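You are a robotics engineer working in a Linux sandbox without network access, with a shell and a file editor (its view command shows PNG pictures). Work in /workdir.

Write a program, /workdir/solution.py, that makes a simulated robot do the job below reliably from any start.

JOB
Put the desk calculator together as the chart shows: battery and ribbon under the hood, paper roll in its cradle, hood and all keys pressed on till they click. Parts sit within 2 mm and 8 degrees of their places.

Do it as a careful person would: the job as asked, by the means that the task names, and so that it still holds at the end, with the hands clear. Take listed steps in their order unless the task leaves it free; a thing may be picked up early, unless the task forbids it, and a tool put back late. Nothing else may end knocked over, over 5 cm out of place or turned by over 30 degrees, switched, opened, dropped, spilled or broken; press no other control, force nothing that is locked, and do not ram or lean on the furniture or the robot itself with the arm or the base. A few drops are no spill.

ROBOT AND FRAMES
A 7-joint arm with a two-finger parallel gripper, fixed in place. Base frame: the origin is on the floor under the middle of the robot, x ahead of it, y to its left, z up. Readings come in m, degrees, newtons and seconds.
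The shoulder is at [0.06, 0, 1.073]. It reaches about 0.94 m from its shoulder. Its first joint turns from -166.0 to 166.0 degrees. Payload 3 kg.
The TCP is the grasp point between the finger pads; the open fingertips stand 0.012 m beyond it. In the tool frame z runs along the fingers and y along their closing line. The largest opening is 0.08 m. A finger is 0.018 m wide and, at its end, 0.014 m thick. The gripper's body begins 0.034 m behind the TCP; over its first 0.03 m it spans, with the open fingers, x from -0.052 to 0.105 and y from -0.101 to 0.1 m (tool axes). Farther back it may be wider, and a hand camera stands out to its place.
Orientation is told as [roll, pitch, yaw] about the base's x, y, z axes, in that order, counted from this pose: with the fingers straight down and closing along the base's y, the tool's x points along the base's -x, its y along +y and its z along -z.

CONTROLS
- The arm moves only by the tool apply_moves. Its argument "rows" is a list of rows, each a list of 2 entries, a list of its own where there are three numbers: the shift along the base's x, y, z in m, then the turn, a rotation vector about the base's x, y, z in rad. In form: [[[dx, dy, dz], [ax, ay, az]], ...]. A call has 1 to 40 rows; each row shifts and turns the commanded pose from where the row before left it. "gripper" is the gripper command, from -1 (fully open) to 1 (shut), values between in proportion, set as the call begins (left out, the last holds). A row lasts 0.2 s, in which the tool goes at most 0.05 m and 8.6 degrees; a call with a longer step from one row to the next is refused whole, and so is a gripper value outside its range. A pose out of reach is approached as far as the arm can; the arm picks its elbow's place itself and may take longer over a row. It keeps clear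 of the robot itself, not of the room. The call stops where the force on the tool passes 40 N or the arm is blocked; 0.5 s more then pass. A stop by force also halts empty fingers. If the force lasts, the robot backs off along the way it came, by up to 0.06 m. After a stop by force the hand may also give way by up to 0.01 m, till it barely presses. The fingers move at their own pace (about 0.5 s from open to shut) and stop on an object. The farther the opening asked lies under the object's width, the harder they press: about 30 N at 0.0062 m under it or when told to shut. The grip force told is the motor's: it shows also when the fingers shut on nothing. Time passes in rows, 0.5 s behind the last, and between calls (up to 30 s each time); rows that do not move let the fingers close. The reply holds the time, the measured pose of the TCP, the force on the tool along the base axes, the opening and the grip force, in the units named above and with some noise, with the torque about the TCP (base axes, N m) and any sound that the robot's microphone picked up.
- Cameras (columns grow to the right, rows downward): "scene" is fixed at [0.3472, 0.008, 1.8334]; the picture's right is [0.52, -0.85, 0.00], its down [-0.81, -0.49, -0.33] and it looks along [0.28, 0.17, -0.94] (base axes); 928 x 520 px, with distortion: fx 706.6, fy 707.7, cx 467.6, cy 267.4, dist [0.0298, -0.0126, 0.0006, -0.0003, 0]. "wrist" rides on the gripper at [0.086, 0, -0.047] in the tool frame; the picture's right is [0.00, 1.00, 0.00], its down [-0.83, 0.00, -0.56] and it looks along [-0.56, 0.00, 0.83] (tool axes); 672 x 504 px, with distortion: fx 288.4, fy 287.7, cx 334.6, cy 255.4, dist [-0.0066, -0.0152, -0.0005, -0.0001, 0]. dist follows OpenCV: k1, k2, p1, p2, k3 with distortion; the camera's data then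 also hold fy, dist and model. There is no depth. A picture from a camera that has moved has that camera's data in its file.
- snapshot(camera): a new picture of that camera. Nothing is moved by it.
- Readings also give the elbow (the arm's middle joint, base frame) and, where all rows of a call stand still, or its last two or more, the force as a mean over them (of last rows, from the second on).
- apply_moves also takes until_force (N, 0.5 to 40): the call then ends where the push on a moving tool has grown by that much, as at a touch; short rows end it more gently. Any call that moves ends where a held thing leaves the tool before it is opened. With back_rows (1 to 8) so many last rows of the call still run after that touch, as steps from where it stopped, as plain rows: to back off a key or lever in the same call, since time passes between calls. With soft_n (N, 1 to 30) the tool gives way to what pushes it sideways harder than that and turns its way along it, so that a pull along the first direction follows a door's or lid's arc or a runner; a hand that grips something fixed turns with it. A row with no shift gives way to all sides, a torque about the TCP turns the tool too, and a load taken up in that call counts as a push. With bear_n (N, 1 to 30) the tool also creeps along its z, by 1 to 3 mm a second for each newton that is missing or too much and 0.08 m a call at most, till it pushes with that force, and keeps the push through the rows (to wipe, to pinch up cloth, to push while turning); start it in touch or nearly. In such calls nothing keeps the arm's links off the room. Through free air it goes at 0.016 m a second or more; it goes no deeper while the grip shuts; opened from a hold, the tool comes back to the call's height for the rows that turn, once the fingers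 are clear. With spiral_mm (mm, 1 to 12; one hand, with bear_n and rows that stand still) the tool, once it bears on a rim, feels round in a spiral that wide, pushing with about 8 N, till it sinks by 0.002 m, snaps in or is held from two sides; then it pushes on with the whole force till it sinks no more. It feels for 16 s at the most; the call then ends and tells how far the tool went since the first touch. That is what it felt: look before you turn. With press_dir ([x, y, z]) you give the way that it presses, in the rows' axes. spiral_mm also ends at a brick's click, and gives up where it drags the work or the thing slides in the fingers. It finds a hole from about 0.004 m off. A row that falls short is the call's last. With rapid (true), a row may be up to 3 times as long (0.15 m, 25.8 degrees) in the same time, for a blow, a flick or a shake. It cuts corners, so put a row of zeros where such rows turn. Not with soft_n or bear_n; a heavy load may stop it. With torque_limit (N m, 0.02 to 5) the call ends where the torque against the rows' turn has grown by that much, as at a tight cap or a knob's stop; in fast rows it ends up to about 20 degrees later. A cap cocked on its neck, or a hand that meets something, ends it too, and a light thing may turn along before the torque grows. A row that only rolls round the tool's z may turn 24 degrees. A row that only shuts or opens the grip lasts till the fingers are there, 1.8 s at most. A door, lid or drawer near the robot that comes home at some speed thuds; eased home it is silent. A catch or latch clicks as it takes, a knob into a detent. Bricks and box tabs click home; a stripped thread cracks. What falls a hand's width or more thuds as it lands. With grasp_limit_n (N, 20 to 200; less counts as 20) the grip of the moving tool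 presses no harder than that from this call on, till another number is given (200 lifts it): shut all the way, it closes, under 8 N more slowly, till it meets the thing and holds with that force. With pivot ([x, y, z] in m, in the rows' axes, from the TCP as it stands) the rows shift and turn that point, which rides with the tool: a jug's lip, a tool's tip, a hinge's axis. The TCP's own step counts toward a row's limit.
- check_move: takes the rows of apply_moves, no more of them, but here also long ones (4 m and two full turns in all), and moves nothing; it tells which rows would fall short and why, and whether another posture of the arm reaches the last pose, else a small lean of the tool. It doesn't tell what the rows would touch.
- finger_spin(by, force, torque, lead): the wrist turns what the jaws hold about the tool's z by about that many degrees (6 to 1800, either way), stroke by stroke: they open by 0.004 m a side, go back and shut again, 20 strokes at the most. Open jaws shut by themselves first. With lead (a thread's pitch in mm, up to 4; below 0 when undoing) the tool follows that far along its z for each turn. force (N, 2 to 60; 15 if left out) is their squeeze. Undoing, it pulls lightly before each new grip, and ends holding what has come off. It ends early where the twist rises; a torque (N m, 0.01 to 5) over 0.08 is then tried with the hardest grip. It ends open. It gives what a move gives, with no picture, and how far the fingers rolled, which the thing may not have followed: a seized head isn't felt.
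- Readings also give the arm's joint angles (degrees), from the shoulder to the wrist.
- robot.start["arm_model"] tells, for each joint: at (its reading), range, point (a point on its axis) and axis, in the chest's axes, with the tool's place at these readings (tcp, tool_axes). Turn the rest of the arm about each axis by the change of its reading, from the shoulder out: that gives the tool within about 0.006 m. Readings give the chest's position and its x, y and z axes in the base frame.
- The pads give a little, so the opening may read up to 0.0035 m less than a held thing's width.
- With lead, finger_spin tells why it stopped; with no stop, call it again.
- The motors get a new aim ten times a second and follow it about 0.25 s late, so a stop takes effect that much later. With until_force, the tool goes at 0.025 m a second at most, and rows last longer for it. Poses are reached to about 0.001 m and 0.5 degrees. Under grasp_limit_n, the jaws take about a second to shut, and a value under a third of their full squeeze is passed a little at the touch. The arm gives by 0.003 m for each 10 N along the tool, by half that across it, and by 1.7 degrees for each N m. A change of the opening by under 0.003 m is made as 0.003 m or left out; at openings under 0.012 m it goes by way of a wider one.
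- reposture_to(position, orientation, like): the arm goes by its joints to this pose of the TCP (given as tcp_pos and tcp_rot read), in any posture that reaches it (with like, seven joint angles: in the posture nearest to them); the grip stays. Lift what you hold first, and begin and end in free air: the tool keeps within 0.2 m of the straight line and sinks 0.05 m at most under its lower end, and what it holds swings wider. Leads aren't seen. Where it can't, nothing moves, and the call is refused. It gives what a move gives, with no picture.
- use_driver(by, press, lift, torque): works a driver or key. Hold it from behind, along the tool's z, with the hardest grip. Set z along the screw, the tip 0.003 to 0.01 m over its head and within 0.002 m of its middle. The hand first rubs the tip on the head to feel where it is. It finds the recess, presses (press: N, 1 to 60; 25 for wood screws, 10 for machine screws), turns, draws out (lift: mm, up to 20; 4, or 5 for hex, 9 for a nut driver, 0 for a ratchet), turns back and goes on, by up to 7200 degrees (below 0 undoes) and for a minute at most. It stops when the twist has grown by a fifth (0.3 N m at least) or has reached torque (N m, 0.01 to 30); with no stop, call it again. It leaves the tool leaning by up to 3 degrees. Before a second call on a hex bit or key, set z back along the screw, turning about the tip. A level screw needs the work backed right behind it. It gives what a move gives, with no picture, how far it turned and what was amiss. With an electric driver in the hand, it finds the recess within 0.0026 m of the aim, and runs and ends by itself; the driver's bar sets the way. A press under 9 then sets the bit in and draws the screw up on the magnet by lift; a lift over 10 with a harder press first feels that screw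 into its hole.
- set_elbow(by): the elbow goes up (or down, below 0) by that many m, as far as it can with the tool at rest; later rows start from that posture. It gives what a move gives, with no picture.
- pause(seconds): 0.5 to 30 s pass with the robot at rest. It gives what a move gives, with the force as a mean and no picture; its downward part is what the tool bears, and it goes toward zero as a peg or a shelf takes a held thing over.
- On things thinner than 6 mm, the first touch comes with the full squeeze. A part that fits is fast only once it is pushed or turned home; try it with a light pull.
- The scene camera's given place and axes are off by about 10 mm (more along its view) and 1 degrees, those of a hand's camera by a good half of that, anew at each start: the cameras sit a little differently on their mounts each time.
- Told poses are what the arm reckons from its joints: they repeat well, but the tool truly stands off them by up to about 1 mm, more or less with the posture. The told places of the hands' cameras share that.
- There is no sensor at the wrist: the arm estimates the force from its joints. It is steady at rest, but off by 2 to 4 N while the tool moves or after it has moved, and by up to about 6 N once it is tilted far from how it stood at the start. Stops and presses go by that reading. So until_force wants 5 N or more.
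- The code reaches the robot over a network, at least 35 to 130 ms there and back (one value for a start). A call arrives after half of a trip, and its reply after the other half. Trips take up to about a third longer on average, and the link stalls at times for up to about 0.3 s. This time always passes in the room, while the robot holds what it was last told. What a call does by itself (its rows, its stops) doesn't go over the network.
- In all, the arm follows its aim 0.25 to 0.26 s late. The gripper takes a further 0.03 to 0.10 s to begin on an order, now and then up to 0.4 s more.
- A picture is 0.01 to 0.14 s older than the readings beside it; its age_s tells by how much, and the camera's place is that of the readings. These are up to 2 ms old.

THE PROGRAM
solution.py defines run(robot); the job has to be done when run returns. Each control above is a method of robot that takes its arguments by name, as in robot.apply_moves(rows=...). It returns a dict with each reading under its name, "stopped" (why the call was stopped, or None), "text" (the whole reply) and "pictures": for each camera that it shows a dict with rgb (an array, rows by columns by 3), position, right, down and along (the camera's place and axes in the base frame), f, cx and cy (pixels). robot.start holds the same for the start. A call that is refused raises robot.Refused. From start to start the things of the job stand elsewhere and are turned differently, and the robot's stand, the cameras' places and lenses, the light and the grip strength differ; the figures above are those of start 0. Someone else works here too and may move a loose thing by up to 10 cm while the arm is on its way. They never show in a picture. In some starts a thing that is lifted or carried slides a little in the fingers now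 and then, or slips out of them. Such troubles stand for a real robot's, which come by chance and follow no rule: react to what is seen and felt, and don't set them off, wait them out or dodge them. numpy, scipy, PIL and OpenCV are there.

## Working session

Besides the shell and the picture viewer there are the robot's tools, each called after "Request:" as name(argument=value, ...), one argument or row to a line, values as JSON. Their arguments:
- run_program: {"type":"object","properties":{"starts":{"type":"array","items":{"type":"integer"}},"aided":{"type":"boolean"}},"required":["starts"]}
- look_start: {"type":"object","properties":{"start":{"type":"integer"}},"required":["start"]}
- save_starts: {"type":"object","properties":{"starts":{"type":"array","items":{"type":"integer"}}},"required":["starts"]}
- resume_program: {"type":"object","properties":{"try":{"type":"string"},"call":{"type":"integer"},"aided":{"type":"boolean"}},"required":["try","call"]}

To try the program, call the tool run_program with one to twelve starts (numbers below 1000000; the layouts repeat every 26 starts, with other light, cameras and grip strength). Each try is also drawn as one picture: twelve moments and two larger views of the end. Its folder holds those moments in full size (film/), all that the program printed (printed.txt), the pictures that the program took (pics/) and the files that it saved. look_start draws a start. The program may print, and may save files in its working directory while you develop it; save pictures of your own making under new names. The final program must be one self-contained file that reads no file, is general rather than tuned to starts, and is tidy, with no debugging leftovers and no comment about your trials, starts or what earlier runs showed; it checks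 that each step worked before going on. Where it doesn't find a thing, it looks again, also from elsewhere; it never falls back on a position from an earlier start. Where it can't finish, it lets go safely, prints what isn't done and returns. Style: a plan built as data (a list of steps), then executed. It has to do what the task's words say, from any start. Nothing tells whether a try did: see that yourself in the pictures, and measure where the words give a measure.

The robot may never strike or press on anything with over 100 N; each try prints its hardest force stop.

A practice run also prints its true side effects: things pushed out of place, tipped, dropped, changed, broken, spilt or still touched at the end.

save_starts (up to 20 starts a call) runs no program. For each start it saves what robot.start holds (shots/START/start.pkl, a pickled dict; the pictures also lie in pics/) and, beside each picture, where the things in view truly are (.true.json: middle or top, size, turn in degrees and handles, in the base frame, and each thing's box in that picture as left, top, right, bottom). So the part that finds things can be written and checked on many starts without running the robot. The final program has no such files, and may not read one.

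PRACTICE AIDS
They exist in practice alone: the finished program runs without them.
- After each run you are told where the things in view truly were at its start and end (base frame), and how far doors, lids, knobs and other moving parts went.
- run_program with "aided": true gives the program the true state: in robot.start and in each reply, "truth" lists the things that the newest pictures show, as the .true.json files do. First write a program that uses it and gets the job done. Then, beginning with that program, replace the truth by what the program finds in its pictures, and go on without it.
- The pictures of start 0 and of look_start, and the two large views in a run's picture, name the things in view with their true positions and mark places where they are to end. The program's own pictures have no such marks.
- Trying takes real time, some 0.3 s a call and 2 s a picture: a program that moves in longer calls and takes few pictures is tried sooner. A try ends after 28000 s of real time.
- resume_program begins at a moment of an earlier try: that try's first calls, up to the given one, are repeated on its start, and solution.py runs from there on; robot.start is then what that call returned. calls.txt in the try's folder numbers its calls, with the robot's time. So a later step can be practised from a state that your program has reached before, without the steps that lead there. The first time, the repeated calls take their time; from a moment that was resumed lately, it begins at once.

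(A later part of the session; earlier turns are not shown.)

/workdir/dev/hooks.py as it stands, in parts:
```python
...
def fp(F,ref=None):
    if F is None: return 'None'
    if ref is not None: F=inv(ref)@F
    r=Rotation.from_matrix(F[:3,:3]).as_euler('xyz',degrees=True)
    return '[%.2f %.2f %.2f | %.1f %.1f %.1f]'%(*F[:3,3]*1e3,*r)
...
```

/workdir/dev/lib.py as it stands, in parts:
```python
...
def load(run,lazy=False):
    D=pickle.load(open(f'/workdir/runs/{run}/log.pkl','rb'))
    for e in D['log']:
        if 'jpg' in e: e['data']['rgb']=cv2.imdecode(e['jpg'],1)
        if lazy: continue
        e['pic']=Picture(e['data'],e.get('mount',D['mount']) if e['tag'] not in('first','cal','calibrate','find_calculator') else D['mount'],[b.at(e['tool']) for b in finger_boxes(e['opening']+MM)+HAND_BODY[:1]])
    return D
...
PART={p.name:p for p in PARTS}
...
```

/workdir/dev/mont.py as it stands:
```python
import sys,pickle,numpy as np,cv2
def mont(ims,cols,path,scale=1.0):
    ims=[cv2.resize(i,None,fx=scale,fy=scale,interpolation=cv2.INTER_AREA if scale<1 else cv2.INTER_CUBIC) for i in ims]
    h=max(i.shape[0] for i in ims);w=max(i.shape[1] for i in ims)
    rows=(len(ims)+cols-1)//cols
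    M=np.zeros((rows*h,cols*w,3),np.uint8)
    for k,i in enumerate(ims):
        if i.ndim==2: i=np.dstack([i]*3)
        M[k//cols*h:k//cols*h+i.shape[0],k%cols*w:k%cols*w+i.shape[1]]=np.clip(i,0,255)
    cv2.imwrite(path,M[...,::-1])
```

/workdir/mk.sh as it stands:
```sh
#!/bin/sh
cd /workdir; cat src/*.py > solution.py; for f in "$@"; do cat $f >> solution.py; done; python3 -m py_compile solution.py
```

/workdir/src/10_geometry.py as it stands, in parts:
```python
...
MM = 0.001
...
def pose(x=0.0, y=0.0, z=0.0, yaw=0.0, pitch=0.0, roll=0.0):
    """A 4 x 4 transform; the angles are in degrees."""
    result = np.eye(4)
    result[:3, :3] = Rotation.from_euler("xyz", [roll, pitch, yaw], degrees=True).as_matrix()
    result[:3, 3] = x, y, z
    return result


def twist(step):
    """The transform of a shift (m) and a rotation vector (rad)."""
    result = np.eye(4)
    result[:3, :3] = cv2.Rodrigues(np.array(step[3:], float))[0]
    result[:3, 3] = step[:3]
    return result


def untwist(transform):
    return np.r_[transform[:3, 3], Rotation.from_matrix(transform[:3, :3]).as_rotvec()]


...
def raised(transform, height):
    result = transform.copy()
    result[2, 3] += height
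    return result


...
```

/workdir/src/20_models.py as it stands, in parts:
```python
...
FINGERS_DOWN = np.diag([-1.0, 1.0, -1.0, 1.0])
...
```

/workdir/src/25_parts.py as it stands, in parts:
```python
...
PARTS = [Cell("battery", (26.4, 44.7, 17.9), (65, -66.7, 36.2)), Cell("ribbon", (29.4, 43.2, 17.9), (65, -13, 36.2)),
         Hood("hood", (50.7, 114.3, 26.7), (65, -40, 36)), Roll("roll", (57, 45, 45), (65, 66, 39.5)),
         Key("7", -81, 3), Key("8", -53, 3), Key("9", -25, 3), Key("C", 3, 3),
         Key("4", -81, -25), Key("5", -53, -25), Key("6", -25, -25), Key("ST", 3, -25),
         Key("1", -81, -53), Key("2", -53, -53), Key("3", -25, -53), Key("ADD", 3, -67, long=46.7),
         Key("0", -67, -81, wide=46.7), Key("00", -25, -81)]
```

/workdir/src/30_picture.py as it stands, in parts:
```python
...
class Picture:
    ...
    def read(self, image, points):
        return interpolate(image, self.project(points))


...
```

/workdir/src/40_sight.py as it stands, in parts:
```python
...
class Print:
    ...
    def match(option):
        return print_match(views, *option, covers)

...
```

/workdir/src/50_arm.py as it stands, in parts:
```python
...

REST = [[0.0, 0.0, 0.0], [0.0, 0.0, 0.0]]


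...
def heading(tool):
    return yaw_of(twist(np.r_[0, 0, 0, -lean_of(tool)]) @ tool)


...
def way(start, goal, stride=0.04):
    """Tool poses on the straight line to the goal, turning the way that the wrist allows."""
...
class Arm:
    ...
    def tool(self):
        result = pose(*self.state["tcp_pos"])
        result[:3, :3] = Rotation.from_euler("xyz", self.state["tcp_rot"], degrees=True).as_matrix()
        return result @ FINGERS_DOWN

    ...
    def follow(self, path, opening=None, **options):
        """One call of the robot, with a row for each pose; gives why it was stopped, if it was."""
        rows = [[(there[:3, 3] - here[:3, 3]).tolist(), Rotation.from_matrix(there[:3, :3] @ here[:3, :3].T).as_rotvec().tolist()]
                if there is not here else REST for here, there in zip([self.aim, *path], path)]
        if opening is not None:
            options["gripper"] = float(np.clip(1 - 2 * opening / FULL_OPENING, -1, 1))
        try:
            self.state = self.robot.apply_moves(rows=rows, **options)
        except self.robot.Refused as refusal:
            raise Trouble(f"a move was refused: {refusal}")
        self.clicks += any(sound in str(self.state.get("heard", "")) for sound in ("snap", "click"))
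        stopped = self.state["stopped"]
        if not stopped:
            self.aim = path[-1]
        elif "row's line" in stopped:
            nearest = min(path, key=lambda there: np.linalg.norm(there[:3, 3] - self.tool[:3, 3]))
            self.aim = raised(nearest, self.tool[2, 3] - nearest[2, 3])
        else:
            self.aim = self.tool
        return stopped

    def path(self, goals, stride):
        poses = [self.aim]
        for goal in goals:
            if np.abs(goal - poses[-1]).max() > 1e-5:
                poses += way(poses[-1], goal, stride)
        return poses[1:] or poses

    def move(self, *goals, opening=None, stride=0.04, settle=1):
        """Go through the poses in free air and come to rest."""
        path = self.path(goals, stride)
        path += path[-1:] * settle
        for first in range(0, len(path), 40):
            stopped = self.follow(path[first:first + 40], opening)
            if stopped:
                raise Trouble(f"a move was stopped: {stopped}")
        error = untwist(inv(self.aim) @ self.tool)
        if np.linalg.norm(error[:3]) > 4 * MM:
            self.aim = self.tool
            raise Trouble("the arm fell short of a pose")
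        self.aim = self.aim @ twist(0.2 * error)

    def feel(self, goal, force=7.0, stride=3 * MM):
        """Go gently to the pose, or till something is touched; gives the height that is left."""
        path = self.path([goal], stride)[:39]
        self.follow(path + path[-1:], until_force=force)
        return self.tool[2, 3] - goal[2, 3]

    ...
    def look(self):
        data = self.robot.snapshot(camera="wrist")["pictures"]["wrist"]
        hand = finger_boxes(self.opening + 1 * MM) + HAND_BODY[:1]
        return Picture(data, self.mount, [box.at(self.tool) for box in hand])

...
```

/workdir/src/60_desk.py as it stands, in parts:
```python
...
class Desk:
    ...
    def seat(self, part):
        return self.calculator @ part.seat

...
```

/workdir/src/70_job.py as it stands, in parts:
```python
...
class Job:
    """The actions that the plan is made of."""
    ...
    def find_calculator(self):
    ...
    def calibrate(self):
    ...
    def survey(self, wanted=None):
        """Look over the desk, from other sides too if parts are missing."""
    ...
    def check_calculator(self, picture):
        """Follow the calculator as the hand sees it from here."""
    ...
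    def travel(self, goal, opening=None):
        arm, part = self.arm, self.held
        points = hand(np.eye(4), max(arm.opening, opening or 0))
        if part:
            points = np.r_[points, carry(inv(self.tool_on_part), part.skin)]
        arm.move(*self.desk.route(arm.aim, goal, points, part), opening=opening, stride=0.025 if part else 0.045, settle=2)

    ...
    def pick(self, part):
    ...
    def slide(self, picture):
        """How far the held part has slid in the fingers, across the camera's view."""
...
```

```bash
cd /workdir; python3 - <<'E'
exec(open('dev/lib.py').read())
np.set_printoptions(suppress=True,linewidth=200,precision=2)
L=pickle.load(open('runs/011_start0/exp.pkl','rb'))
for i,(tag,A,T,q,s) in enumerate(L[:63]):
    e=(T-A)[:3,3]*1e3; d=untwist(inv(A)@T)
    print(tag.ljust(5),'yaw %6.1f'%heading(A),'base',e,'tool',d[:3]*1e3,np.degrees(d[3:]),T[:3,3]*1e3,s or '')
E_=np.array([(T-A)[:3,3]*1e3 for _,A,T,_,_ in L]); Dd=np.array([untwist(inv(A)@T)[:3]*1e3 for _,A,T,_,_ in L])
print(E_.mean(0),E_.std(0),Dd.mean(0),Dd.std(0))
G=E_.reshape(-1,7,3); print('between',G.mean(1).std(0),'within',G.std(1).mean(0))
print(G.mean(1))
E
```

```text
big   yaw  -94.3 base [-1.13  0.79  0.05] tool [ 0.7  -1.19 -0.05] [ 0.1  -0.2  -0.16] [ 539.     8.7 1002.1] 
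rest  yaw  -94.3 base [-1.13  0.79  0.05] tool [ 0.7  -1.19 -0.05] [ 0.1  -0.2  -0.16] [ 539.     8.7 1002.1] 
down  yaw  -94.3 base [-0.93  0.79  0.65] tool [ 0.71 -0.99 -0.65] [ 0.1  -0.2  -0.16] [539.2   8.7 992.7] 
feel  yaw  -94.3 base [-1.13  0.89  0.35] tool [ 0.8  -1.19 -0.35] [ 0.1  -0.2  -0.16] [539.    8.8 982.4] 
tiny  yaw  -94.3 base [-0.88  0.76  0.35] tool [ 0.69 -0.94 -0.35] [ 0.1  -0.2  -0.16] [539.5   9.  982.4] 
tiny  yaw  -94.3 base [-0.72  0.9   0.45] tool [ 0.85 -0.78 -0.45] [ 0.1  -0.2  -0.16] [539.5   9.  982.5] 
tiny  yaw  -94.3 base [-0.67  0.74  0.45] tool [ 0.69 -0.72 -0.45] [ 0.1  -0.2  -0.16] [539.5   9.  982.5] 
big   yaw -101.0 base [-0.99  0.5   0.43] tool [ 0.31 -1.07 -0.43] [ 0.2  -0.1  -0.34] [ 578.5  -98.4 1043.3] 
rest  yaw -101.0 base [-0.99  0.6   0.43] tool [ 0.4  -1.09 -0.43] [ 0.2  -0.1  -0.34] [ 578.5  -98.3 1043.3] 
down  yaw -101.0 base [-1.19  0.7   0.33] tool [ 0.46 -1.3  -0.33] [ 0.2  -0.1  -0.34] [ 578.3  -98.2 1033.2] 
feel  yaw -101.0 base [-0.99  0.7   0.83] tool [ 0.5  -1.1  -0.83] [ 0.2  -0.1  -0.34] [ 578.5  -98.2 1023.7] 
tiny  yaw -101.0 base [-0.77  0.36  0.63] tool [ 0.21 -0.83 -0.63] [ 0.2  -0.1  -0.34] [ 578.9  -98.8 1023.5] 
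tiny  yaw -101.0 base [-0.88  0.07  0.63] tool [-0.1  -0.88 -0.63] [ 0.2  -0.1  -0.34] [ 578.9  -98.8 1023.5] 
tiny  yaw -101.0 base [-0.83  0.67  0.63] tool [ 0.5  -0.94 -0.63] [ 0.2  -0.1  -0.34] [ 578.5  -98.3 1023.5] 
big   yaw   79.4 base [-0.03 -0.31  0.17] tool [ 0.31 -0.03 -0.17] [0.1  0.1  0.12] [ 406.2  -50.6 1033.7] 
rest  yaw   79.4 base [ 0.07 -0.31  0.07] tool [ 0.3  -0.13 -0.07] [0.1  0.1  0.12] [ 406.3  -50.6 1033.6] 
down  yaw   79.4 base [-0.33 -0.11  0.27] tool [ 0.17  0.3  -0.27] [0.1  0.1  0.12] [ 405.9  -50.4 1023.8] 
feel  yaw   79.4 base [-0.23 -0.21  0.37] tool [ 0.25  0.19 -0.37] [0.1  0.1  0.12] [ 406.   -50.5 1013.9] 
tiny  yaw   79.4 base [-0.32 -0.12  0.37] tool [ 0.18  0.3  -0.37] [0.1  0.1  0.12] [ 406.   -50.5 1013.9] 
tiny  yaw   79.4 base [-0.63 -0.6   0.37] tool [ 0.7   0.51 -0.37] [0.1  0.1  0.12] [ 406.   -50.5 1013.9] 
tiny  yaw   79.4 base [-0.38 -0.33  0.37] tool [ 0.4   0.31 -0.37] [0.1  0.1  0.12] [ 406.   -50.5 1013.9] 
big   yaw  115.7 base [-0.76 -0.47 -0.15] tool [0.09 0.89 0.15] [ 0.1   0.2  -0.12] [ 550.7   55.1 1006.6] 
rest  yaw  115.7 base [-0.86 -0.67 -0.15] tool [0.23 1.06 0.15] [ 0.1   0.2  -0.12] [ 550.6   54.9 1006.6] 
down  yaw  115.7 base [-0.76 -0.67  0.25] tool [ 0.27  0.97 -0.25] [ 0.1   0.2  -0.12] [550.7  54.9 997. ] 
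feel  yaw  115.7 base [-0.46 -0.37  0.35] tool [ 0.13  0.57 -0.35] [ 0.1   0.2  -0.12] [551.   55.2 987.1] 
tiny  yaw  115.7 base [-0.48 -0.22  0.35] tool [-0.01  0.53 -0.35] [ 0.1   0.2  -0.12] [551.   55.2 987.1] 
tiny  yaw  115.7 base [-0.45 -0.68  0.35] tool [ 0.42  0.7  -0.35] [ 0.1   0.2  -0.12] [551.   55.2 987.1] 
tiny  yaw  115.7 base [-0.81 -0.25  0.35] tool [-0.12  0.84 -0.35] [ 0.1   0.2  -0.12] [551.   55.2 987.1] 
big   yaw    1.5 base [-0.04 -1.45  0.68] tool [ 0.08 -1.45 -0.68] [-0.   -0.1  -0.07] [ 525.7   27.3 1030.4] 
rest  yaw    1.5 base [-0.04 -1.45  0.68] tool [ 0.08 -1.45 -0.68] [-0.   -0.1  -0.07] [ 525.7   27.3 1030.4] 
down  yaw    1.5 base [-0.04 -1.45  0.98] tool [ 0.08 -1.45 -0.98] [-0.   -0.1  -0.07] [ 525.7   27.3 1020.7] 
feel  yaw    1.5 base [-0.34 -1.55  0.48] tool [ 0.38 -1.54 -0.48] [-0.   -0.1  -0.07] [ 525.4   27.2 1010.2] 
tiny  yaw    1.5 base [-0.25 -1.86  0.58] tool [ 0.3  -1.85 -0.58] [-0.   -0.1  -0.07] [ 525.4   27.2 1010.3] 
tiny  yaw    1.5 base [-0.12 -1.65  0.58] tool [ 0.16 -1.64 -0.58] [-0.   -0.1  -0.07] [ 525.4   27.2 1010.3] 
tiny  yaw    1.5 base [-0.   -1.81  0.58] tool [ 0.05 -1.81 -0.58] [-0.   -0.1  -0.07] [ 525.4   27.2 1010.3] 
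big   yaw  -83.5 base [ 0.64 -1.25 -0.12] tool [-1.31  0.49  0.12] [ 0.2  -0.   -0.09] [ 573.8   -5.5 1043.7] 
rest  yaw  -83.5 base [ 0.64 -1.25 -0.12] tool [-1.31  0.49  0.12] [ 0.2  -0.   -0.19] [ 573.8   -5.5 1043.7] 
down  yaw  -83.5 base [ 0.44 -1.25  0.38] tool [-1.29  0.29 -0.38] [ 0.2  -0.   -0.19] [ 573.6   -5.5 1034.2] 
feel  yaw  -83.5 base [ 0.44 -1.45  0.78] tool [-1.49  0.27 -0.78] [ 0.2  -0.   -0.19] [ 573.6   -5.7 1024.6] 
tiny  yaw  -83.5 base [ 0.57 -1.17  0.88] tool [-1.23  0.43 -0.88] [ 0.2  -0.   -0.19] [ 573.6   -5.7 1024.7] 
tiny  yaw  -83.5 base [ 0.48 -1.68  0.88] tool [-1.73  0.28 -0.88] [ 0.2  -0.   -0.19] [ 573.6   -5.7 1024.7] 
tiny  yaw  -83.5 base [ 0.65 -1.09  0.88] tool [-1.16  0.53 -0.88] [ 0.2  -0.   -0.19] [ 573.6   -5.7 1024.7] 
big   yaw   65.5 base [ 0.1  -1.91 -0.24] tool [ 1.69 -0.88  0.24] [-0.   -0.3  -0.25] [ 489.1  -22.5 1004.3] 
rest  yaw   65.5 base [ 0.1  -1.91 -0.34] tool [ 1.69 -0.88  0.34] [-0.1  -0.3  -0.15] [ 489.1  -22.5 1004.2] 
down  yaw   65.5 base [ 0.2  -1.71 -1.04] tool [ 1.47 -0.89  1.04] [-0.1  -0.3  -0.15] [489.2 -22.3 993.5] 
feel  yaw   65.5 base [ 0.3  -1.81 -0.04] tool [ 1.52 -1.02  0.04] [-0.1  -0.3  -0.15] [489.3 -22.4 984.5] 
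tiny  yaw   65.5 base [ 0.56 -1.94  0.16] tool [ 1.54 -1.31 -0.16] [-0.   -0.3  -0.15] [489.4 -22.4 984.7] 
tiny  yaw   65.5 base [ 0.64 -2.16  0.06] tool [ 1.7  -1.48 -0.06] [-0.   -0.3  -0.15] [489.4 -22.4 984.6] 
tiny  yaw   65.5 base [ 0.51 -1.49  0.06] tool [ 1.15 -1.08 -0.06] [-0.   -0.3  -0.15] [489.4 -22.4 984.6] 
big   yaw -153.7 base [ 0.2  -0.86 -0.22] tool [-0.21  0.86  0.22] [-0.   -0.2  -0.05] [ 538.6  270.  1021.8] 
rest  yaw -153.7 base [ 0.1  -1.16  0.08] tool [-0.43  1.08 -0.08] [-0.   -0.2  -0.05] [ 538.5  269.7 1022.1] 
down  yaw -153.7 base [ 0.4  -0.86  0.78] tool [-0.03  0.95 -0.78] [-0.   -0.1  -0.05] [ 538.8  270.  1012.8] 
feel  yaw -153.7 base [-0.   -1.16  0.88] tool [-0.52  1.04 -0.88] [-0.   -0.2  -0.05] [ 538.4  269.7 1002.9] 
tiny  yaw -153.7 base [-0.   -1.1   1.08] tool [-0.49  0.99 -1.08] [-0.   -0.2  -0.05] [ 538.4  269.7 1003.1] 
tiny  yaw -153.7 base [-0.1  -1.56  0.98] tool [-0.78  1.35 -0.98] [-0.   -0.2  -0.05] [ 538.4  269.7 1003. ] 
tiny  yaw -153.7 base [-0.36 -1.13  1.08] tool [-0.83  0.85 -1.08] [-0.   -0.2  -0.05] [ 538.4  269.7 1003.1] 
big   yaw  138.9 base [-0.   -0.47  0.33] tool [ 0.31  0.35 -0.33] [ 0.2   0.1  -0.17] [ 566.7   98.5 1026.8] 
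rest  yaw  138.9 base [-0.   -0.37  0.33] tool [ 0.24  0.28 -0.33] [ 0.2   0.1  -0.17] [ 566.7   98.6 1026.8] 
down  yaw  138.9 base [-0.3  -1.17  0.43] tool [ 0.54  1.08 -0.43] [ 0.2   0.1  -0.17] [ 566.4   97.8 1016.9] 
feel  yaw  138.9 base [ 0.3  -1.07  0.63] tool [ 0.93  0.61 -0.63] [ 0.2   0.1  -0.17] [ 567.    97.9 1007.1] 
tiny  yaw  138.9 base [ 0.37 -1.16  0.83] tool [ 1.04  0.63 -0.83] [ 0.2   0.1  -0.17] [ 567.    98.  1007.3] 
tiny  yaw  138.9 base [ 0.13 -1.31  0.73] tool [ 0.96  0.91 -0.73] [ 0.2   0.1  -0.17] [ 567.    98.  1007.2] 
tiny  yaw  138.9 base [ 0.61 -1.15  0.73] tool [ 1.22  0.47 -0.73] [ 0.2   0.1  -0.17] [ 567.    98.  1007.2] 
[-0.31 -0.98  0.3 ] [0.56 0.71 0.77] [ 0.29  0.13 -0.3 ] [0.85 1.03 0.77]
between [0.52 0.67 0.71] within [0.2  0.22 0.27]
[[-0.94  0.81  0.34]
 [-0.95  0.52  0.56]
 [-0.26 -0.29  0.28]
 [-0.65 -0.48  0.19]
 [-0.12 -1.6   0.66]
 [ 0.55 -1.3   0.5 ]
 [ 0.34 -1.84 -0.19]
 [ 0.03 -1.12  0.67]
 [ 0.16 -0.96  0.58]
 [ 0.44 -1.36  0.58]
 [ 0.59 -1.12  0.76]
 [ 0.28 -0.83 -0.26]
 [-0.01 -0.72 -1.13]
 [-0.27 -1.08 -1.01]
 [-0.33 -1.46 -0.27]
 [-1.19 -0.46 -0.76]
 [-0.25 -1.3  -0.57]
 [-0.91 -0.15 -0.58]
 [ 0.05 -1.48  0.55]
 [-0.22 -1.63  1.21]
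 [-0.55 -1.45  1.82]
 [-1.09 -1.14  0.8 ]
 [-0.9  -0.27  0.05]
 [-0.34 -1.46  0.74]
 [-0.77 -1.68  1.24]
 [-0.76 -1.65  1.04]]
```

```bash
cd /workdir; python3 - <<'E'
exec(open('dev/lib.py').read())
np.set_printoptions(suppress=True,linewidth=200,precision=2)
L=pickle.load(open('runs/011_start0/exp.pkl','rb'))
for dec in (4,5,3):
  acc=np.zeros(3); R=[]
  for i in range(1,len(L)):
    tag,A,T,q,s=L[i]; A0=L[i-1][1]
    path=way(A0,A,0.0015 if tag=='feel' else 0.04) if np.abs(A-A0).max()>1e-5 else [A0]
    rows=np.diff([p[:3,3] for p in [A0]+path],axis=0)
    acc=acc+(np.round(rows,dec)-rows).sum(0)
    R.append(((T-A)[:3,3]-acc)*1e3)
  R=np.array(R); print(dec,R.mean(0),R.std(0))
E
```

```text
4 [-0.77  0.56  0.43] [0.28 0.33 0.26]
5 [-0.37 -1.06  0.19] [0.55 0.71 0.8 ]
3 [-24.12  17.15 -17.96] [23.5  15.36 13.18]
```

```bash
cd /workdir; cat > dev/k1.py <<'E'
exec(open('dev/lib.py').read())
import re
def nums(s): return [float(x) for x in re.findall(r'-?\d+\.?\d*',s)]
rows=[]
for run in sys.argv[1:]:
    T=open(f'runs/{run}/dev.txt').read().split('\n')
    for i,l in enumerate(T):
        m=re.match(r'\s+insert:(\S+) real',l)
        if not m or not isinstance(PART[m[1]],Key): continue
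        part=PART[m[1]]; h=nums(T[i-1].split('[')[1])[:6]; hold=pose(*np.array(h[:3])*MM,h[5],h[4],h[3])
        out=[];fit=None
        for l2 in T[i+1:i+14]:
            if 'fit_part' in l2 and fit is None: fit=nums(l2.split('[')[1])[:6]
            if ' uf ' in l2:
                t=nums(l2.split('[')[1].split(']')[0]); F=pose(*np.array(t[:3])*MM,t[5],t[4],t[3])@inv(hold)
                o=(F[:3,3]-part.seat[:3,3])*1e3; ez=nums(l2.split('e(')[1])[2]
                out.append('(%.1f %.1f z%.1f left %.1f%s)'%(o[0],o[1],F[2,3]*1e3,ez,' T' if 'TOUCH' in l2 else ''))
            if 'press:' in l2 or 'TROUBLE' in l2: break
        ins=[x for x in T[i:i+40] if 'fit_part' in x]
        print(run[4:],part.name.ljust(3),'grip %4.0f %3.0f'%(h[5],h[4]),'inhand',fit and fit[:3],fit and fit[4:],*out,'| end',nums(ins[1].split('[')[1])[:6] if len(ins)>1 else '')
E
python3 dev/k1.py 010_start0 010_start13 | cut -c1-230
```

```text
start0 7   grip    0   0 inhand [0.34, -0.03, 0.11] [2.6, 0.2] (-0.5 1.5 z48.4 left 6.4 T) (-0.8 1.4 z48.2 left 6.2 T) (-0.8 0.9 z47.8 left 5.8 T) | end [0.19, 0.23, 0.02, 0.3, 1.2, 1.0]
start0 8   grip    0   0 inhand [0.61, -0.02, 0.56] [2.8, 0.2] (0.6 0.8 z48.5 left 6.5 T) (0.1 1.6 z48.1 left 6.1 T) (0.1 1.6 z48.1 left 6.1 T) | end [0.31, -0.15, 0.5, 0.3, 2.3, 0.0]
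start0 8   grip    0   0 inhand [0.31, -0.15, 0.5] [2.3, 0.0] (-0.6 -0.2 z47.8 left 5.8 T) (-1.1 -0.0 z42.8 left 0.8 T) | end [-0.22, 0.54, -0.01, 0.8, 0.7, 0.1]
start0 9   grip  180   0 inhand [1.0, 0.18, 0.46] [-1.7, -0.0] (0.3 0.4 z47.1 left 5.1 T) (0.2 0.1 z46.8 left 4.8 T) (0.2 0.1 z42.6 left 0.6) | end [0.13, 0.06, 0.34, 0.9, -0.6, -0.6]
start0 C   grip   90   0 inhand [0.52, 0.01, 1.17] [0.2, 0.2] (0.1 -0.2 z46.8 left 0.2) | end [-0.07, -0.03, -0.07, -0.9, 0.3, 0.9]
start0 5   grip   90   0 inhand [0.42, -0.8, 0.74] [0.2, 0.0] (-0.2 -0.2 z42.7 left 0.7) | end [0.07, 0.25, 0.13, -0.8, -0.2, 0.3]
start0 6   grip    0   0 inhand [0.16, 0.33, -1.23] [1.2, 0.2] (-1.1 -0.0 z46.8 left -0.2) | end [0.41, -0.17, 0.06, 0.1, 1.0, 0.3]
start0 ST  grip   90   0 inhand [0.6, -0.91, 1.04] [0.3, 0.2] (-0.1 0.5 z46.8 left 0.3) | end [0.05, 0.42, -0.11, 0.2, -0.1, -2.9]
start0 1   grip    0   0 inhand [-0.37, 0.02, -2.14] [2.7, 0.5] | end [0.31, 0.25, -0.58, -0.0, 2.0, 0.1]
start0 1   grip    0   0 inhand [0.31, 0.25, -0.58] [2.0, 0.1] (-0.2 0.5 z47.6 left 5.6 T) (-0.3 0.4 z47.4 left 5.4 T) (-0.4 0.1 z43.2 left 1.2 T) | end [-0.1, -0.06, -0.03, 0.0, 1.3, 0.3]
start0 2   grip   90   0 inhand [0.6, -0.54, 0.08] [0.4, -0.0] (-0.5 0.7 z47.4 left 0.9) | end [0.2, 0.2, -0.03, -0.1, 0.1, -0.3]
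start0 3   grip    0   0 inhand [-0.1, 0.18, -0.08] [2.2, 0.3] (0.4 0.5 z47.2 left 0.2) | end [-0.15, 0.24, 0.01, 1.0, 0.9, 2.3]
start0 ADD grip   90   0 inhand [0.32, -0.29, 0.66] [-0.1, -0.1] (-0.9 -0.2 z46.8 left 0.3) | end [0.14, 0.03, -0.14, -0.5, 0.2, 0.1]
start0 0   grip   90   0 inhand [0.53, -0.68, 0.55] [0.2, 0.1] (-0.2 0.7 z47.6 left 5.6 T) (-0.2 0.4 z47.3 left 5.3 T) (-0.3 0.3 z47.2 left 5.2 T) | end [-0.06, -0.01, 0.43, -0.8, -0.2, 0.7]
start0 00  grip   90 -10 inhand [0.59, 0.21, -0.3] [0.4, 0.0] (-0.5 0.3 z47.8 left 0.4) | end [-0.11, 0.04, 0.09, -0.8, -0.3, 0.4]
start13 7   grip    0   0 inhand [-1.1, -0.58, 0.48] [2.5, 0.4] (0.1 0.4 z46.8 left 4.8 T) (0.0 0.4 z46.8 left 4.8 T) (-0.4 0.5 z47.5 left 5.5 T) | end [0.13, 0.19, 0.09, 0.6, 1.5, 0.6]
start13 8   grip    0   0 inhand [-0.74, -0.54, 0.72] [3.0, 0.3] (-0.4 0.6 z42.3 left 0.3) | end [-0.17, 0.09, -0.01, 0.4, 0.6, 0.6]
start13 9   grip    0   0 inhand [-0.15, -0.8, 0.43] [1.0, 0.4] (-0.4 0.9 z43.3 left 1.3) (-0.3 0.9 z43.3 left 1.3) (-0.3 0.9 z43.3 left 1.3) | end [-0.53, 0.5, 0.03, 1.1, 0.4, 0.4]
start13 C   grip   90   0 inhand [0.59, -1.12, 0.68] [0.1, 0.3] (-0.8 0.2 z46.8 left -0.2) | end [0.01, 0.05, -0.07, -0.7, -0.1, 1.2]
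start13 4   grip   90   0 inhand [0.38, -1.09, 0.79] [0.0, 0.1] (-0.3 0.2 z42.2 left 0.2) | end [-0.03, 0.35, -0.01, -0.5, -0.1, -0.3]
start13 5   grip    0   0 inhand [-0.68, -0.43, 0.2] [3.6, 0.4] (-0.3 0.4 z47.1 left 0.6) | end [0.08, 0.2, 0.05, 0.5, 0.7, 1.7]
start13 6   grip    0   0 inhand [-1.08, -0.63, 0.51] [1.4, 0.6] (0.9 -0.3 z47.4 left 0.9) | end [0.02, 0.21, 0.05, 0.4, 1.1, 5.2]
start13 ST  grip    0   0 inhand [0.01, -0.48, 0.38] [1.0, 0.5] (0.4 0.2 z48.4 left 1.4) (0.2 0.3 z48.2 left 1.2) (0.2 0.4 z48.2 left 1.2) | end [-0.16, -0.77, 0.28, 0.5, 0.9, 0.6]
start13 ST  grip    0   0 inhand [-0.16, -0.77, 0.28] [0.9, 0.6] (0.8 0.6 z48.3 left 1.8 T) (0.1 1.1 z48.0 left 1.5) (0.0 1.4 z47.9 left 1.4) | end [0.54, -0.03, -0.13, 0.8, 0.3, 2.0]
start13 1   grip   90 -10 inhand [0.03, 1.05, -0.28] [0.4, -0.1] (0.1 0.2 z42.8 left -0.2) | end [0.24, -0.05, 0.05, -0.7, 0.1, -0.1]
start13 2   grip  -90   0 inhand [0.11, 0.8, 0.36] [0.2, 0.1] (0.3 0.6 z47.0 left 0.0) | end [-0.39, -0.11, 0.32, 1.3, 0.6, 0.3]
start13 3   grip    0   0 inhand [0.15, -0.34, 0.06] [1.2, 0.4] (0.4 0.7 z48.4 left 1.9 T) (0.1 1.6 z48.1 left 1.6) (0.2 1.8 z48.3 left 1.8) | end [-0.33, -0.37, 0.27, 0.3, 1.7, 0.3]
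start13 3   grip    0   0 inhand [-0.33, -0.37, 0.27] [1.7, 0.3] (0.4 1.0 z47.4 left 0.9 T) | end [0.26, -0.02, 0.02, 0.4, 0.8, 0.4]
start13 ADD grip   90   0 inhand [0.4, -0.76, 0.03] [-0.0, -0.4] (0.4 0.2 z47.4 left 0.4) | end [0.15, 0.35, -0.36, -0.4, 0.2, -0.4]
start13 0   grip   90   0 inhand [0.3, -1.66, 0.78] [0.1, 0.1] (-0.8 0.8 z42.1 left 0.1) | end [-0.01, -0.1, 0.38, -0.6, -0.1, -0.2]
start13 00  grip    0   0 inhand [-1.25, -0.58, 0.66] [1.1, 0.4] (-0.0 0.3 z46.5 left -0.5) | end [0.45, -0.09, 0.0, 1.0, 0.2, 0.3]
```

```bash
cd /workdir; python3 - <<'E'
exec(open('dev/lib.py').read())
np.set_printoptions(suppress=True,linewidth=200,precision=2)
D=load('010_start13',True); L=D['log']
print(L[110]['truth'])
E
```

```text
[{'name': 'desk calculator', 'centre': [0.545, 0.248, 0.813], 'size': [0.21, 0.205, 0.066], 'yaw': -45.0, 'tilt': 0, 'foot_top_z': [0.78, 0.846]}, {'name': 'block battery', 'centre': [0.546, 0.155, 0.825], 'size': [0.026, 0.048, 0.018], 'yaw': -45.0, 'tilt': 0, 'foot_top_z': [0.816, 0.833]}, {'name': 'ribbon cassette', 'centre': [0.582, 0.191, 0.825], 'size': [0.03, 0.044, 0.018], 'yaw': -45.0, 'tilt': 0, 'foot_top_z': [0.816, 0.834]}, {'name': 'calculator paper roll', 'centre': [0.639, 0.247, 0.842], 'size': [0.057, 0.045, 0.045], 'yaw': 135.0, 'tilt': 1, 'foot_top_z': [0.819, 0.865]}, {'name': 'seven keycap', 'centre': [0.49, 0.306, 0.828], 'size': [0.019, 0.019, 0.014], 'yaw': -45.0, 'tilt': 0, 'foot_top_z': [0.821, 0.835]}, {'name': 'eight keycap', 'centre': [0.51, 0.286, 0.828], 'size': [0.019, 0.019, 0.014], 'yaw': -45.0, 'tilt': 0, 'foot_top_z': [0.821, 0.835]}, {'name': 'nine keycap', 'centre': [0.53, 0.267, 0.828], 'size': [0.019, 0.019, 0.014], 'yaw': -45.0, 'tilt': 0, 'foot_top_z': [0.821, 0.835]}, {'name': 'clear keycap', 'centre':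 [0.549, 0.247, 0.828], 'size': [0.019, 0.019, 0.014], 'yaw': -43.0, 'tilt': 0, 'foot_top_z': [0.821, 0.835]}, {'name': 'four keycap', 'centre': [0.47, 0.286, 0.828], 'size': [0.019, 0.019, 0.014], 'yaw': -45.0, 'tilt': 0, 'foot_top_z': [0.821, 0.835]}, {'name': 'five keycap', 'centre': [0.49, 0.267, 0.828], 'size': [0.019, 0.019, 0.014], 'yaw': -44.0, 'tilt': 0, 'foot_top_z': [0.821, 0.835]}, {'name': 'six keycap', 'centre': [0.51, 0.247, 0.828], 'size': [0.019, 0.019, 0.014], 'yaw': -40.0, 'tilt': 0, 'foot_top_z': [0.821, 0.835]}, {'name': 'subtotal keycap', 'centre': [0.53, 0.226, 0.851], 'size': [0.019, 0.019, 0.014], 'yaw': -45.0, 'tilt': 0, 'foot_top_z': [0.844, 0.858]}, {'name': 'one keycap', 'centre': [0.41, 0.314, 0.787], 'size': [0.019, 0.019, 0.014], 'yaw': -127.0, 'tilt': 0, 'foot_top_z': [0.78, 0.794]}, {'name': 'two keycap', 'centre': [0.649, 0.096, 0.787], 'size': [0.019, 0.019, 0.014], 'yaw': -158.0, 'tilt': 0, 'foot_top_z': [0.78, 0.794]}, {'name': 'three keycap', 'centre': [0.364, 0.333, 0.787], 'size': [0.019, 0.019, 0.014], 'yaw': 31.0, 'tilt': 0, 'foot_top_z': [0.78, 0.794]}, {'name': 'add keycap', 'centre': [0.283, 0.415, 0.787], 'size': [0.019, 0.047, 0.014], 'yaw': 133.0, 'tilt': 0, 'foot_top_z': [0.78, 0.794]}]
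```

```bash
cd /workdir; python3 - <<'E'
import re
p='src/50_arm.py'; s=open(p).read()
old=s[s.index('        rows = [[(there'):s.index('        if opening is not None:')]
new='''        rows, told = [], self.aim
        for there in path:
            shift = np.round(there[:3, 3] - told[:3, 3], ROW_DECIMALS)
            turn = np.round(Rotation.from_matrix(there[:3, :3] @ told[:3, :3].T).as_rotvec(), ROW_DECIMALS)
            rows.append([shift.tolist(), turn.tolist()])
            told = pose(*shift + told[:3, 3]) @ twist(np.r_[0, 0, 0, turn]) @ pose(*-told[:3, 3]) @ told
'''
s=s.replace(old,new)
s=s.replace("            self.aim = path[-1]\n","            self.aim = told\n")
s=s.replace('REST = [[0.0, 0.0, 0.0], [0.0, 0.0, 0.0]]\n','ROW_DECIMALS = 4  # the robot takes a row no finer than this\n')
s=s.replace("if np.abs(goal - poses[-1]).max() > 1e-5:","if np.abs(goal - poses[-1]).max() > 1e-4:")
s=s.replace("twist(0.2 * error)","twist(0.1 * error)")
open(p,'w').write(s)
E
cat > dev/exp2.py <<'E'

def plan_run(robot):
    job=Job(robot); arm,desk=job.arm,job.desk
    job.find_calculator(); job.calibrate(); job.survey()
    R=[]
    for name in ('ST',):
        part=[p for p in PARTS if p.name==name][0]
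        job.pick(part)
        goal=desk.seat(part)@job.tool_on_part
        job.travel(raised(goal,0.024)); picture=arm.look(); job.check_calculator(picture); job.slide(picture)
        goal=desk.seat(part)@job.tool_on_part; Rc=desk.calculator[:3,:3]
        def at(x,y,z): return pose(*Rc@np.array([x,y,z])*MM)@goal
        def where(): return (inv(desk.seat(part))@arm.tool@inv(job.tool_on_part))[:3,3]*1e3
        offs=[(x,0) for x in (0,-3,-2.2,-1.5,-0.8,0.8,1.5,2.2,3)]+[(0,y) for y in (-3,-2.2,-1.5,-0.8,0.8,1.5,2.2,3)]+[(x*k,y*k) for k in (0.8,1.5) for x in (-1,1) for y in (-1,1)]
        for x,y in offs:
            arm.move(raised(arm.aim,(11-where()[2])*MM),at(x,y,11),settle=1); a=where(); f0=np.array(arm.state['force'])
            arm.feel(at(x,y,2),force=8,stride=1.0*MM); b=where()
            print('aim',x,y,'above',a.round(1),'end',b.round(1),'F',(Rc.T@(arm.state['force']-f0)).round(0),arm.state['stopped'] and 'T')
        arm.move(raised(arm.aim,(24-where()[2])*MM)); picture=arm.look(); job.slide(picture)
        for x,y in ((2,0),(0,-2),(-1.5,1.5),(3,3)):
            arm.move(raised(arm.aim,(11-where()[2])*MM),at(x,y,11),settle=1)
            arm.feel(at(x,y,5),force=6,stride=1.0*MM); b=where(); t=arm.state['time_s']
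            arm.follow([arm.aim]*3,bear_n=6,spiral_mm=3); arm.aim=arm.tool
            print('spiral',x,y,b.round(1),where().round(1),fp(arm.tool@FINGERS_DOWN,desk.calculator),round(arm.state['time_s']-t,1),arm.state['stopped'],arm.state.get('heard'),arm.state['text'][:260].replace('\n',' | '))
            if arm.clicks: break
_run=plan_run
E
./mk.sh dev/hooks.py dev/exp2.py
```

```text
(no output)
```

Request:
run_program(
  starts=[13],
  aided=true,
)

```text
start 13: the program ran to its end; ended at 195 s after 112 calls; force stops 0; side effects: dc subtotal is still touched; picture: runs/012_start13/film.png
truly, at the start (base frame, m): desk calculator middle [0.544, 0.247, 0.813], turned -45.0 degrees; block battery middle [0.713, -0.069, 0.789], turned -171.0 degrees; ribbon cassette middle [0.808, 0.044, 0.789], turned 153.0 degrees; calculator paper roll middle [0.334, 0.491, 0.802], turned -174.0 degrees; seven keycap middle [0.369, 0.57, 0.787], turned -106.0 degrees; eight keycap middle [0.793, -0.1, 0.787], turned -31.0 degrees; nine keycap middle [0.433, 0.35, 0.787], turned -54.0 degrees; clear keycap middle [0.48, 0.459, 0.787], turned -110.0 degrees; four keycap middle [0.774, -0.008, 0.787], turned 15.0 degrees; five keycap middle [0.421, 0.431, 0.787], turned 6.0 degrees; six keycap middle [0.711, 0.085, 0.787], turned -173.0 degrees; subtotal keycap middle [0.609, 0.045, 0.787], turned 51.0 degrees; one keycap middle [0.41, 0.314, 0.787], turned -127.0 degrees; two keycap middle [0.649, 0.096, 0.787], turned -158.0 degrees; three keycap middle [0.364, 0.333, 0.787], turned 31.0 degrees; add keycap middle [0.283, 0.415, 0.787], turned 133.0 degrees
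truly, at the end (base frame, m): desk calculator middle [0.544, 0.247, 0.813], turned -45.0 degrees; block battery middle [0.713, -0.069, 0.789], turned -171.0 degrees; ribbon cassette middle [0.808, 0.044, 0.789], turned 153.0 degrees; calculator paper roll middle [0.334, 0.491, 0.802], turned -174.0 degrees; seven keycap middle [0.369, 0.57, 0.787], turned -106.0 degrees; eight keycap middle [0.793, -0.1, 0.787], turned -31.0 degrees; clear keycap middle [0.48, 0.459, 0.787], turned -110.0 degrees; four keycap middle [0.774, -0.008, 0.787], turned 15.0 degrees; six keycap middle [0.711, 0.085, 0.787], turned -173.0 degrees; subtotal keycap middle [0.53, 0.227, 0.829], turned -45.0 degrees; two keycap middle [0.649, 0.096, 0.787], turned -158.0 degrees; add keycap middle [0.283, 0.415, 0.787], turned 133.0 degrees; zero keycap middle [0.725, 0.189, 0.787], turned -48.0 degrees; double zero keycap middle [0.25, 0.469, 0.787], turned 156.0 degrees; calculator hood middle [0.863, -0.043, 0.793], turned -5.0 degrees; calculator chart middle [0.777, 0.352, 0.913], turned -45.0 degrees
.7] end [-0.8  0.3  2.1] F [ 2.  3. -1.] None
aim -0.8 0.8 above [-0.6  1.3 10.9] end [-0.6  1.1  1.6] F [-1.  0.  2.] None
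aim 0.8 -0.8 above [ 0.6 -0.4 10.8] end [ 0.4 -0.2  6.6] F [-0. -1.  2.] T
aim 0.8 0.8 above [ 1.6  1.  10.3] end [0.4 1.8 6.5] F [1. 1. 2.] T
aim -1.5 -1.5 above [-1.3 -0.6 11. ] end [-1.   0.4  6. ] F [-0.  0.  0.] T
aim -1.5 1.5 above [-1.3  3.4 11. ] end [-0.9  3.   8. ] F [ 1. -0.  1.] T
aim 1.5 -1.5 above [ 1.8 -0.2 10.8] end [1.3 0.1 7.6] F [-0.  0.  1.] T
aim 1.5 1.5 above [ 2.1  2.5 10.8] end [2.6 2.6 8.4] F [2. 1. 1.] T
spiral 2 0 [2.6 1.3 8.2] [-0.1  0.5  1.4] [3.05 -24.51 63.58 | 0.0 0.2 0.1] 4.4 stopped in row 3: it sank and bears again, or is held from two sides; the commanded pose is now the measured one None time_s: 168.4 | tcp_pos: [0.5294, 0.2267, 0.8436] | tcp_rot: [0.0, 0.2, -44.9] | force: [-0.2, -1.4, 0.0] | mean force: [-1.03, -1.65, 5.21] | moment: [0.19, 0.11, 0.01] | width: 0.0176 | grip_force: 41.1 | joint angles: [53.4, 20.4, -26.1, 132.6, 18.0, 30.3, 57.9] | elbow: [0.
spiral 0 -2 [ 0.2 -0.4  7.2] [-0.5  0.7  1.7] [2.70 -24.30 63.88 | 0.0 0.2 0.1] 3.8 stopped in row 3: it sank and bears again, or is held from two sides; the commanded pose is now the measured one None time_s: 175.4 | tcp_pos: [0.5293, 0.2271, 0.8439] | tcp_rot: [0.0, 0.2, -44.9] | force: [-0.4, -0.6, 0.9] | mean force: [-1.01, 0.09, 4.95] | moment: [0.09, 0.05, 0.07] | width: 0.0176 | grip_force: 40.9 | joint angles: [53.1, 20.3, -25.8, 132.6, 17.8, 30.2, 58.1] | elbow: [0.1
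spiral -1.5 1.5 [-1.2  1.3  6.3] [-0.3  0.5  1.4] [2.98 -24.44 63.58 | -0.2 0.4 0.4] 7.1 stopped in row 3: it sank and bears again, or is held from two sides; the commanded pose is now the measured one None time_s: 186.1 | tcp_pos: [0.5294, 0.2268, 0.8436] | tcp_rot: [-0.2, 0.4, -44.6] | force: [-1.1, -0.1, -0.1] | mean force: [-0.5, -2.25, 5.6] | moment: [0.07, -0.01, 0.1] | width: 0.0176 | grip_force: 40.7 | joint angles: [52.5, 20.2, -25.3, 132.5, 17.5, 30.5, 57.9] | elbow: [0.
spiral 3 3 [3.2 3.2 8.1] [-0.2  0.9  1.4] [2.91 -24.09 63.58 | -0.1 -0.0 -0.0] 5.7 stopped in row 3: it sank and bears again, or is held from two sides; the commanded pose is now the measured one None time_s: 194.8 | tcp_pos: [0.5296, 0.2271, 0.8436] | tcp_rot: [-0.1, 0.0, -45.0] | force: [-0.9, -1.2, 0.2] | mean force: [-0.94, -1.14, 5.61] | moment: [0.1, 0.07, 0.06] | width: 0.0176 | grip_force: 40.7 | joint angles: [52.5, 20.2, -25.2, 132.6, 17.0, 30.1, 58.9] | elbow: [0.
seated 0 real 222
```

```bash
cd /workdir; cut -c1-130 runs/012_start13/printed.txt; grep -E "fit_|pick|calibrate" runs/012_start13/dev.txt | cut -c1-200; grep -E "^   #" runs/012_start13/dev.txt | sed -n 40,75p | cut -c1-120
```

```text
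aim 0 0 above [ 0.1  0.  11.2] end [-0.   0.2  6.1] F [-0.  1.  1.] T
aim -3 0 above [-3.4 -0.2 11.3] end [-1.6  0.4  6.9] F [ 3. -2.  1.] T
aim -2.2 0 above [-2.3  0.4 11. ] end [-1.7  0.6  6.8] F [ 3. -0.  3.] T
aim -1.5 0 above [-1.6 -0.2 10.1] end [-0.9  0.5  2.1] F [4. 0. 1.] None
aim -0.8 0 above [-1.1  0.4 10.8] end [-0.8  0.7  1.5] F [ 1. -0.  3.] None
aim 0.8 0 above [ 1.  -0.2 10.7] end [0.4 0.4 6.4] F [-0. -0.  2.] T
aim 1.5 0 above [ 1.3  0.5 10.7] end [0.7 0.6 7. ] F [-1. -1.  1.] T
aim 2.2 0 above [ 1.6 -0.4 11. ] end [ 2.5 -0.2  8.3] F [-2. -0. -0.] T
aim 3 0 above [ 3.4 -0.1 10.8] end [ 3.3 -0.2  8.2] F [0. 0. 1.] T
aim 0 -3 above [ 0.2 -3.  11.2] end [ 0.2 -2.8  8.2] F [ 1. -2.  1.] T
aim 0 -2.2 above [ 0.3 -1.9 10.7] end [ 0.4 -0.6  6.9] F [-0.  3.  3.] T
aim 0 -1.5 above [-0.4 -1.6 11.4] end [ 0.3 -0.   6.5] F [ 1. -0.  2.] T
aim 0 -0.8 above [ 0.1  0.7 10.8] end [-0.1  1.1  6. ] F [-0.  1.  3.] T
aim 0 0.8 above [ 0.3  2.2 11. ] end [0.2 1.7 6.5] F [ 0. -1.  0.] T
aim 0 1.5 above [ 0.4  2.5 11. ] end [0.5 2.2 7.3] F [-0. -0.  2.] T
aim 0 2.2 above [ 0.4  2.9 10.9] end [0.6 2.7 7.8] F [-1.  1.  1.] T
aim 0 3 above [ 0.7  4.1 11.1] end [0.4 4.1 8.3] F [-0. -1.  1.] T
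aim -0.8 -0.8 above [-0.7 -0.1 10.7] end [-0.8  0.3  2.1] F [ 2.  3. -1.] None
aim -0.8 0.8 above [-0.6  1.3 10.9] end [-0.6  1.1  1.6] F [-1.  0.  2.] None
aim 0.8 -0.8 above [ 0.6 -0.4 10.8] end [ 0.4 -0.2  6.6] F [-0. -1.  2.] T
aim 0.8 0.8 above [ 1.6  1.  10.3] end [0.4 1.8 6.5] F [1. 1. 2.] T
aim -1.5 -1.5 above [-1.3 -0.6 11. ] end [-1.   0.4  6. ] F [-0.  0.  0.] T
aim -1.5 1.5 above [-1.3  3.4 11. ] end [-0.9  3.   8. ] F [ 1. -0.  1.] T
aim 1.5 -1.5 above [ 1.8 -0.2 10.8] end [1.3 0.1 7.6] F [-0.  0.  1.] T
aim 1.5 1.5 above [ 2.1  2.5 10.8] end [2.6 2.6 8.4] F [2. 1. 1.] T
spiral 2 0 [2.6 1.3 8.2] [-0.1  0.5  1.4] [3.05 -24.51 63.58 | 0.0 0.2 0.1] 4.4 stopped in row 3: it sank and bears again, or is h
spiral 0 -2 [ 0.2 -0.4  7.2] [-0.5  0.7  1.7] [2.70 -24.30 63.88 | 0.0 0.2 0.1] 3.8 stopped in row 3: it sank and bears again, or 
spiral -1.5 1.5 [-1.2  1.3  6.3] [-0.3  0.5  1.4] [2.98 -24.44 63.58 | -0.2 0.4 0.4] 7.1 stopped in row 3: it sank and bears again
spiral 3 3 [3.2 3.2 8.1] [-0.2  0.9  1.4] [2.91 -24.09 63.58 | -0.1 -0.0 -0.0] 5.7 stopped in row 3: it sank and bears again, or i
seated 0 real 222
     -> fit_calculator ('[-0.39 -0.35 1.90 | -0.1 0.0 -0.7]', 1.0, 162)
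 calibrate real 5
     -> fit_mount 0.14
     -> fit_mount 0.18
     -> fit_mount 0.17
     -> fit_mount 0.16
     -> fit_mount 0.14
     -> calibrate (array([ 1.13, -1.74,  2.73, -0.36,  0.25, -0.25]), '[544.61 246.26 780.00 | 0.0 0.0 -45.0]', '[88.35 137.86 0.00 | 0.0 0.0 0.7]')
 pick:ST real 64
     -> pick [0.10 0.00 21.18 | 0.0 0.0 0.0] from [609.12 44.28 780.42 | 0.2 -0.1 51.0]
     -> fit_calculator ('[-0.05 -0.11 0.01 | -0.0 0.0 0.0]', 1.0, 104)
   #41 look 19
   #42 t64 n6   [188.76 -96.91 50.90 | 0.3 -0.1 95.7] e(0.4 0.3 0.2) w31.2 F(-1 -3 -0)  
   #43 look 20
   #44 t65 n1   [188.62 -97.33 38.60 | -0.1 -0.0 96.1] e(0.3 0.0 0.1) w31.2 F(-1 -2 0)  
   #45 t67 n6  uf [188.76 -97.19 21.50 | 0.0 0.0 96.0] e(0.4 0.1 -0.0) w31.2 F(1 -1 0)  
   #46 t68 n1 op0  [188.76 -97.19 21.60 | 0.0 0.0 96.0] e(0.3 0.2 0.1) w17.6 F(1 -1 1)  
   #47 t72 n18   [3.41 -25.23 86.50 | 0.1 -0.2 -0.1] e(0.3 -0.2 0.3) w17.6 F(0 -2 -1)  
   #48 look 21
   #49 t74 n3   [3.11 -25.01 73.38 | 0.1 -0.2 -0.1] e(0.0 -0.0 0.2) w17.6 F(-0 -2 0)  
   #50 t76 n11  uf [2.98 -24.87 68.28 | 0.1 -0.2 -0.0] e(-0.1 0.1 4.1) w17.6 F(0 -1 1)  TOUCH
   #51 t77 n3   [-0.35 -25.22 73.48 | 0.1 -0.2 -0.0] e(-0.5 -0.2 0.3) w17.6 F(0 -2 1)  
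   #52 t80 n11  uf [1.35 -24.65 69.08 | 0.1 -0.3 -0.1] e(1.2 0.3 4.9) w17.6 F(1 -4 2)  TOUCH
   #53 t81 n3   [0.92 -24.66 73.18 | 0.0 0.3 -0.0] e(0.0 0.3 -0.0) w17.6 F(-1 -2 -1)  
   #54 t83 n10  uf [1.42 -24.44 68.98 | 0.0 0.2 -0.0] e(0.5 0.6 4.8) w17.6 F(1 -4 2)  TOUCH
   #55 t84 n3   [1.63 -25.22 72.28 | 0.0 0.3 -0.0] e(0.0 -0.2 -0.9) w17.6 F(-2 -2 0)  
   #56 t87 n10  uf [2.27 -24.58 64.28 | 0.1 0.2 -0.0] e(0.7 0.4 0.1) w17.6 F(1 -5 2)  
   #57 t88 n3   [2.12 -24.59 72.98 | 0.0 0.3 -0.0] e(-0.2 0.4 -0.2) w17.6 F(-1 -1 -1)  
   #58 t91 n10  uf [2.41 -24.30 63.68 | 0.0 0.3 -0.0] e(0.1 0.7 -0.5) w17.6 F(-0 -2 2)  
   #59 t92 n3   [4.03 -25.22 72.88 | 0.0 -0.2 -0.0] e(0.1 -0.2 -0.3) w17.6 F(0 -1 0)  
   #60 t94 n10  uf [3.40 -24.58 68.58 | 0.0 -0.1 0.1] e(-0.5 0.4 4.4) w17.6 F(-0 -1 2)  TOUCH
   #61 t95 n3   [4.32 -24.52 72.88 | 0.0 -0.1 0.1] e(-0.3 0.5 -0.3) w17.6 F(0 -2 0)  
   #62 t98 n10  uf [3.75 -24.37 69.18 | 0.0 -0.1 0.1] e(-0.8 0.6 5.0) w17.6 F(-1 -2 1)  TOUCH
   #63 t99 n3   [4.67 -25.44 73.18 | 0.0 -0.1 0.1] e(-0.6 -0.4 -0.0) w17.6 F(-0 -3 0)  
   #64 t101 n10  uf [5.59 -25.22 70.48 | 0.0 -0.1 0.1] e(0.3 -0.2 6.3) w17.6 F(-2 -2 0)  TOUCH
   #65 t102 n3   [6.44 -25.08 72.98 | 0.0 -0.1 0.1] e(0.3 -0.1 -0.2) w17.6 F(-1 -1 0)  
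   #66 t104 n10  uf [6.30 -25.22 70.38 | 0.0 -0.1 0.1] e(0.2 -0.2 6.2) w17.6 F(-0 -1 1)  TOUCH
   #67 t105 n3   [3.25 -27.98 73.38 | 0.0 -0.1 0.1] e(0.2 0.0 0.2) w17.6 F(-0 -1 -0)  
   #68 t107 n11  uf [3.26 -27.84 70.38 | 0.0 -0.1 0.1] e(0.2 0.2 6.2) w17.6 F(-1 -3 1)  TOUCH
   #69 t108 n3   [3.33 -26.92 72.88 | 0.0 -0.1 0.1] e(0.2 0.3 -0.3) w17.6 F(-0 -2 -1)  
   #70 t111 n10  uf [3.47 -25.65 69.08 | 0.1 -0.1 0.1] e(0.4 1.6 4.9) w17.6 F(2 0 2)  TOUCH
   #71 t112 n3   [2.62 -26.64 73.58 | 0.0 -0.1 0.1] e(-0.5 -0.1 0.4) w17.6 F(-1 -1 -1)  
   #72 t115 n11  uf [3.40 -25.15 68.68 | 0.3 -0.0 0.1] e(0.3 1.3 4.5) w17.6 F(-1 -2 0)  TOUCH
   #73 t116 n3   [3.19 -24.37 72.98 | 0.3 -0.1 0.1] e(0.1 1.4 -0.2) w17.6 F(-1 -2 -1)  
   #74 t118 n10  uf [2.98 -24.02 68.18 | 0.3 -0.0 0.1] e(-0.1 1.8 4.0) w17.6 F(-0 -1 1)  TOUCH
   #75 t120 n3   [3.33 -22.96 73.18 | 0.3 -0.1 0.1] e(0.2 1.2 -0.0) w17.6 F(0 -1 -0)  
   #76 t122 n10  uf [3.26 -23.45 68.68 | 0.3 -0.1 0.1] e(0.2 0.7 4.5) w17.6 F(-1 -2 0)  TOUCH
```

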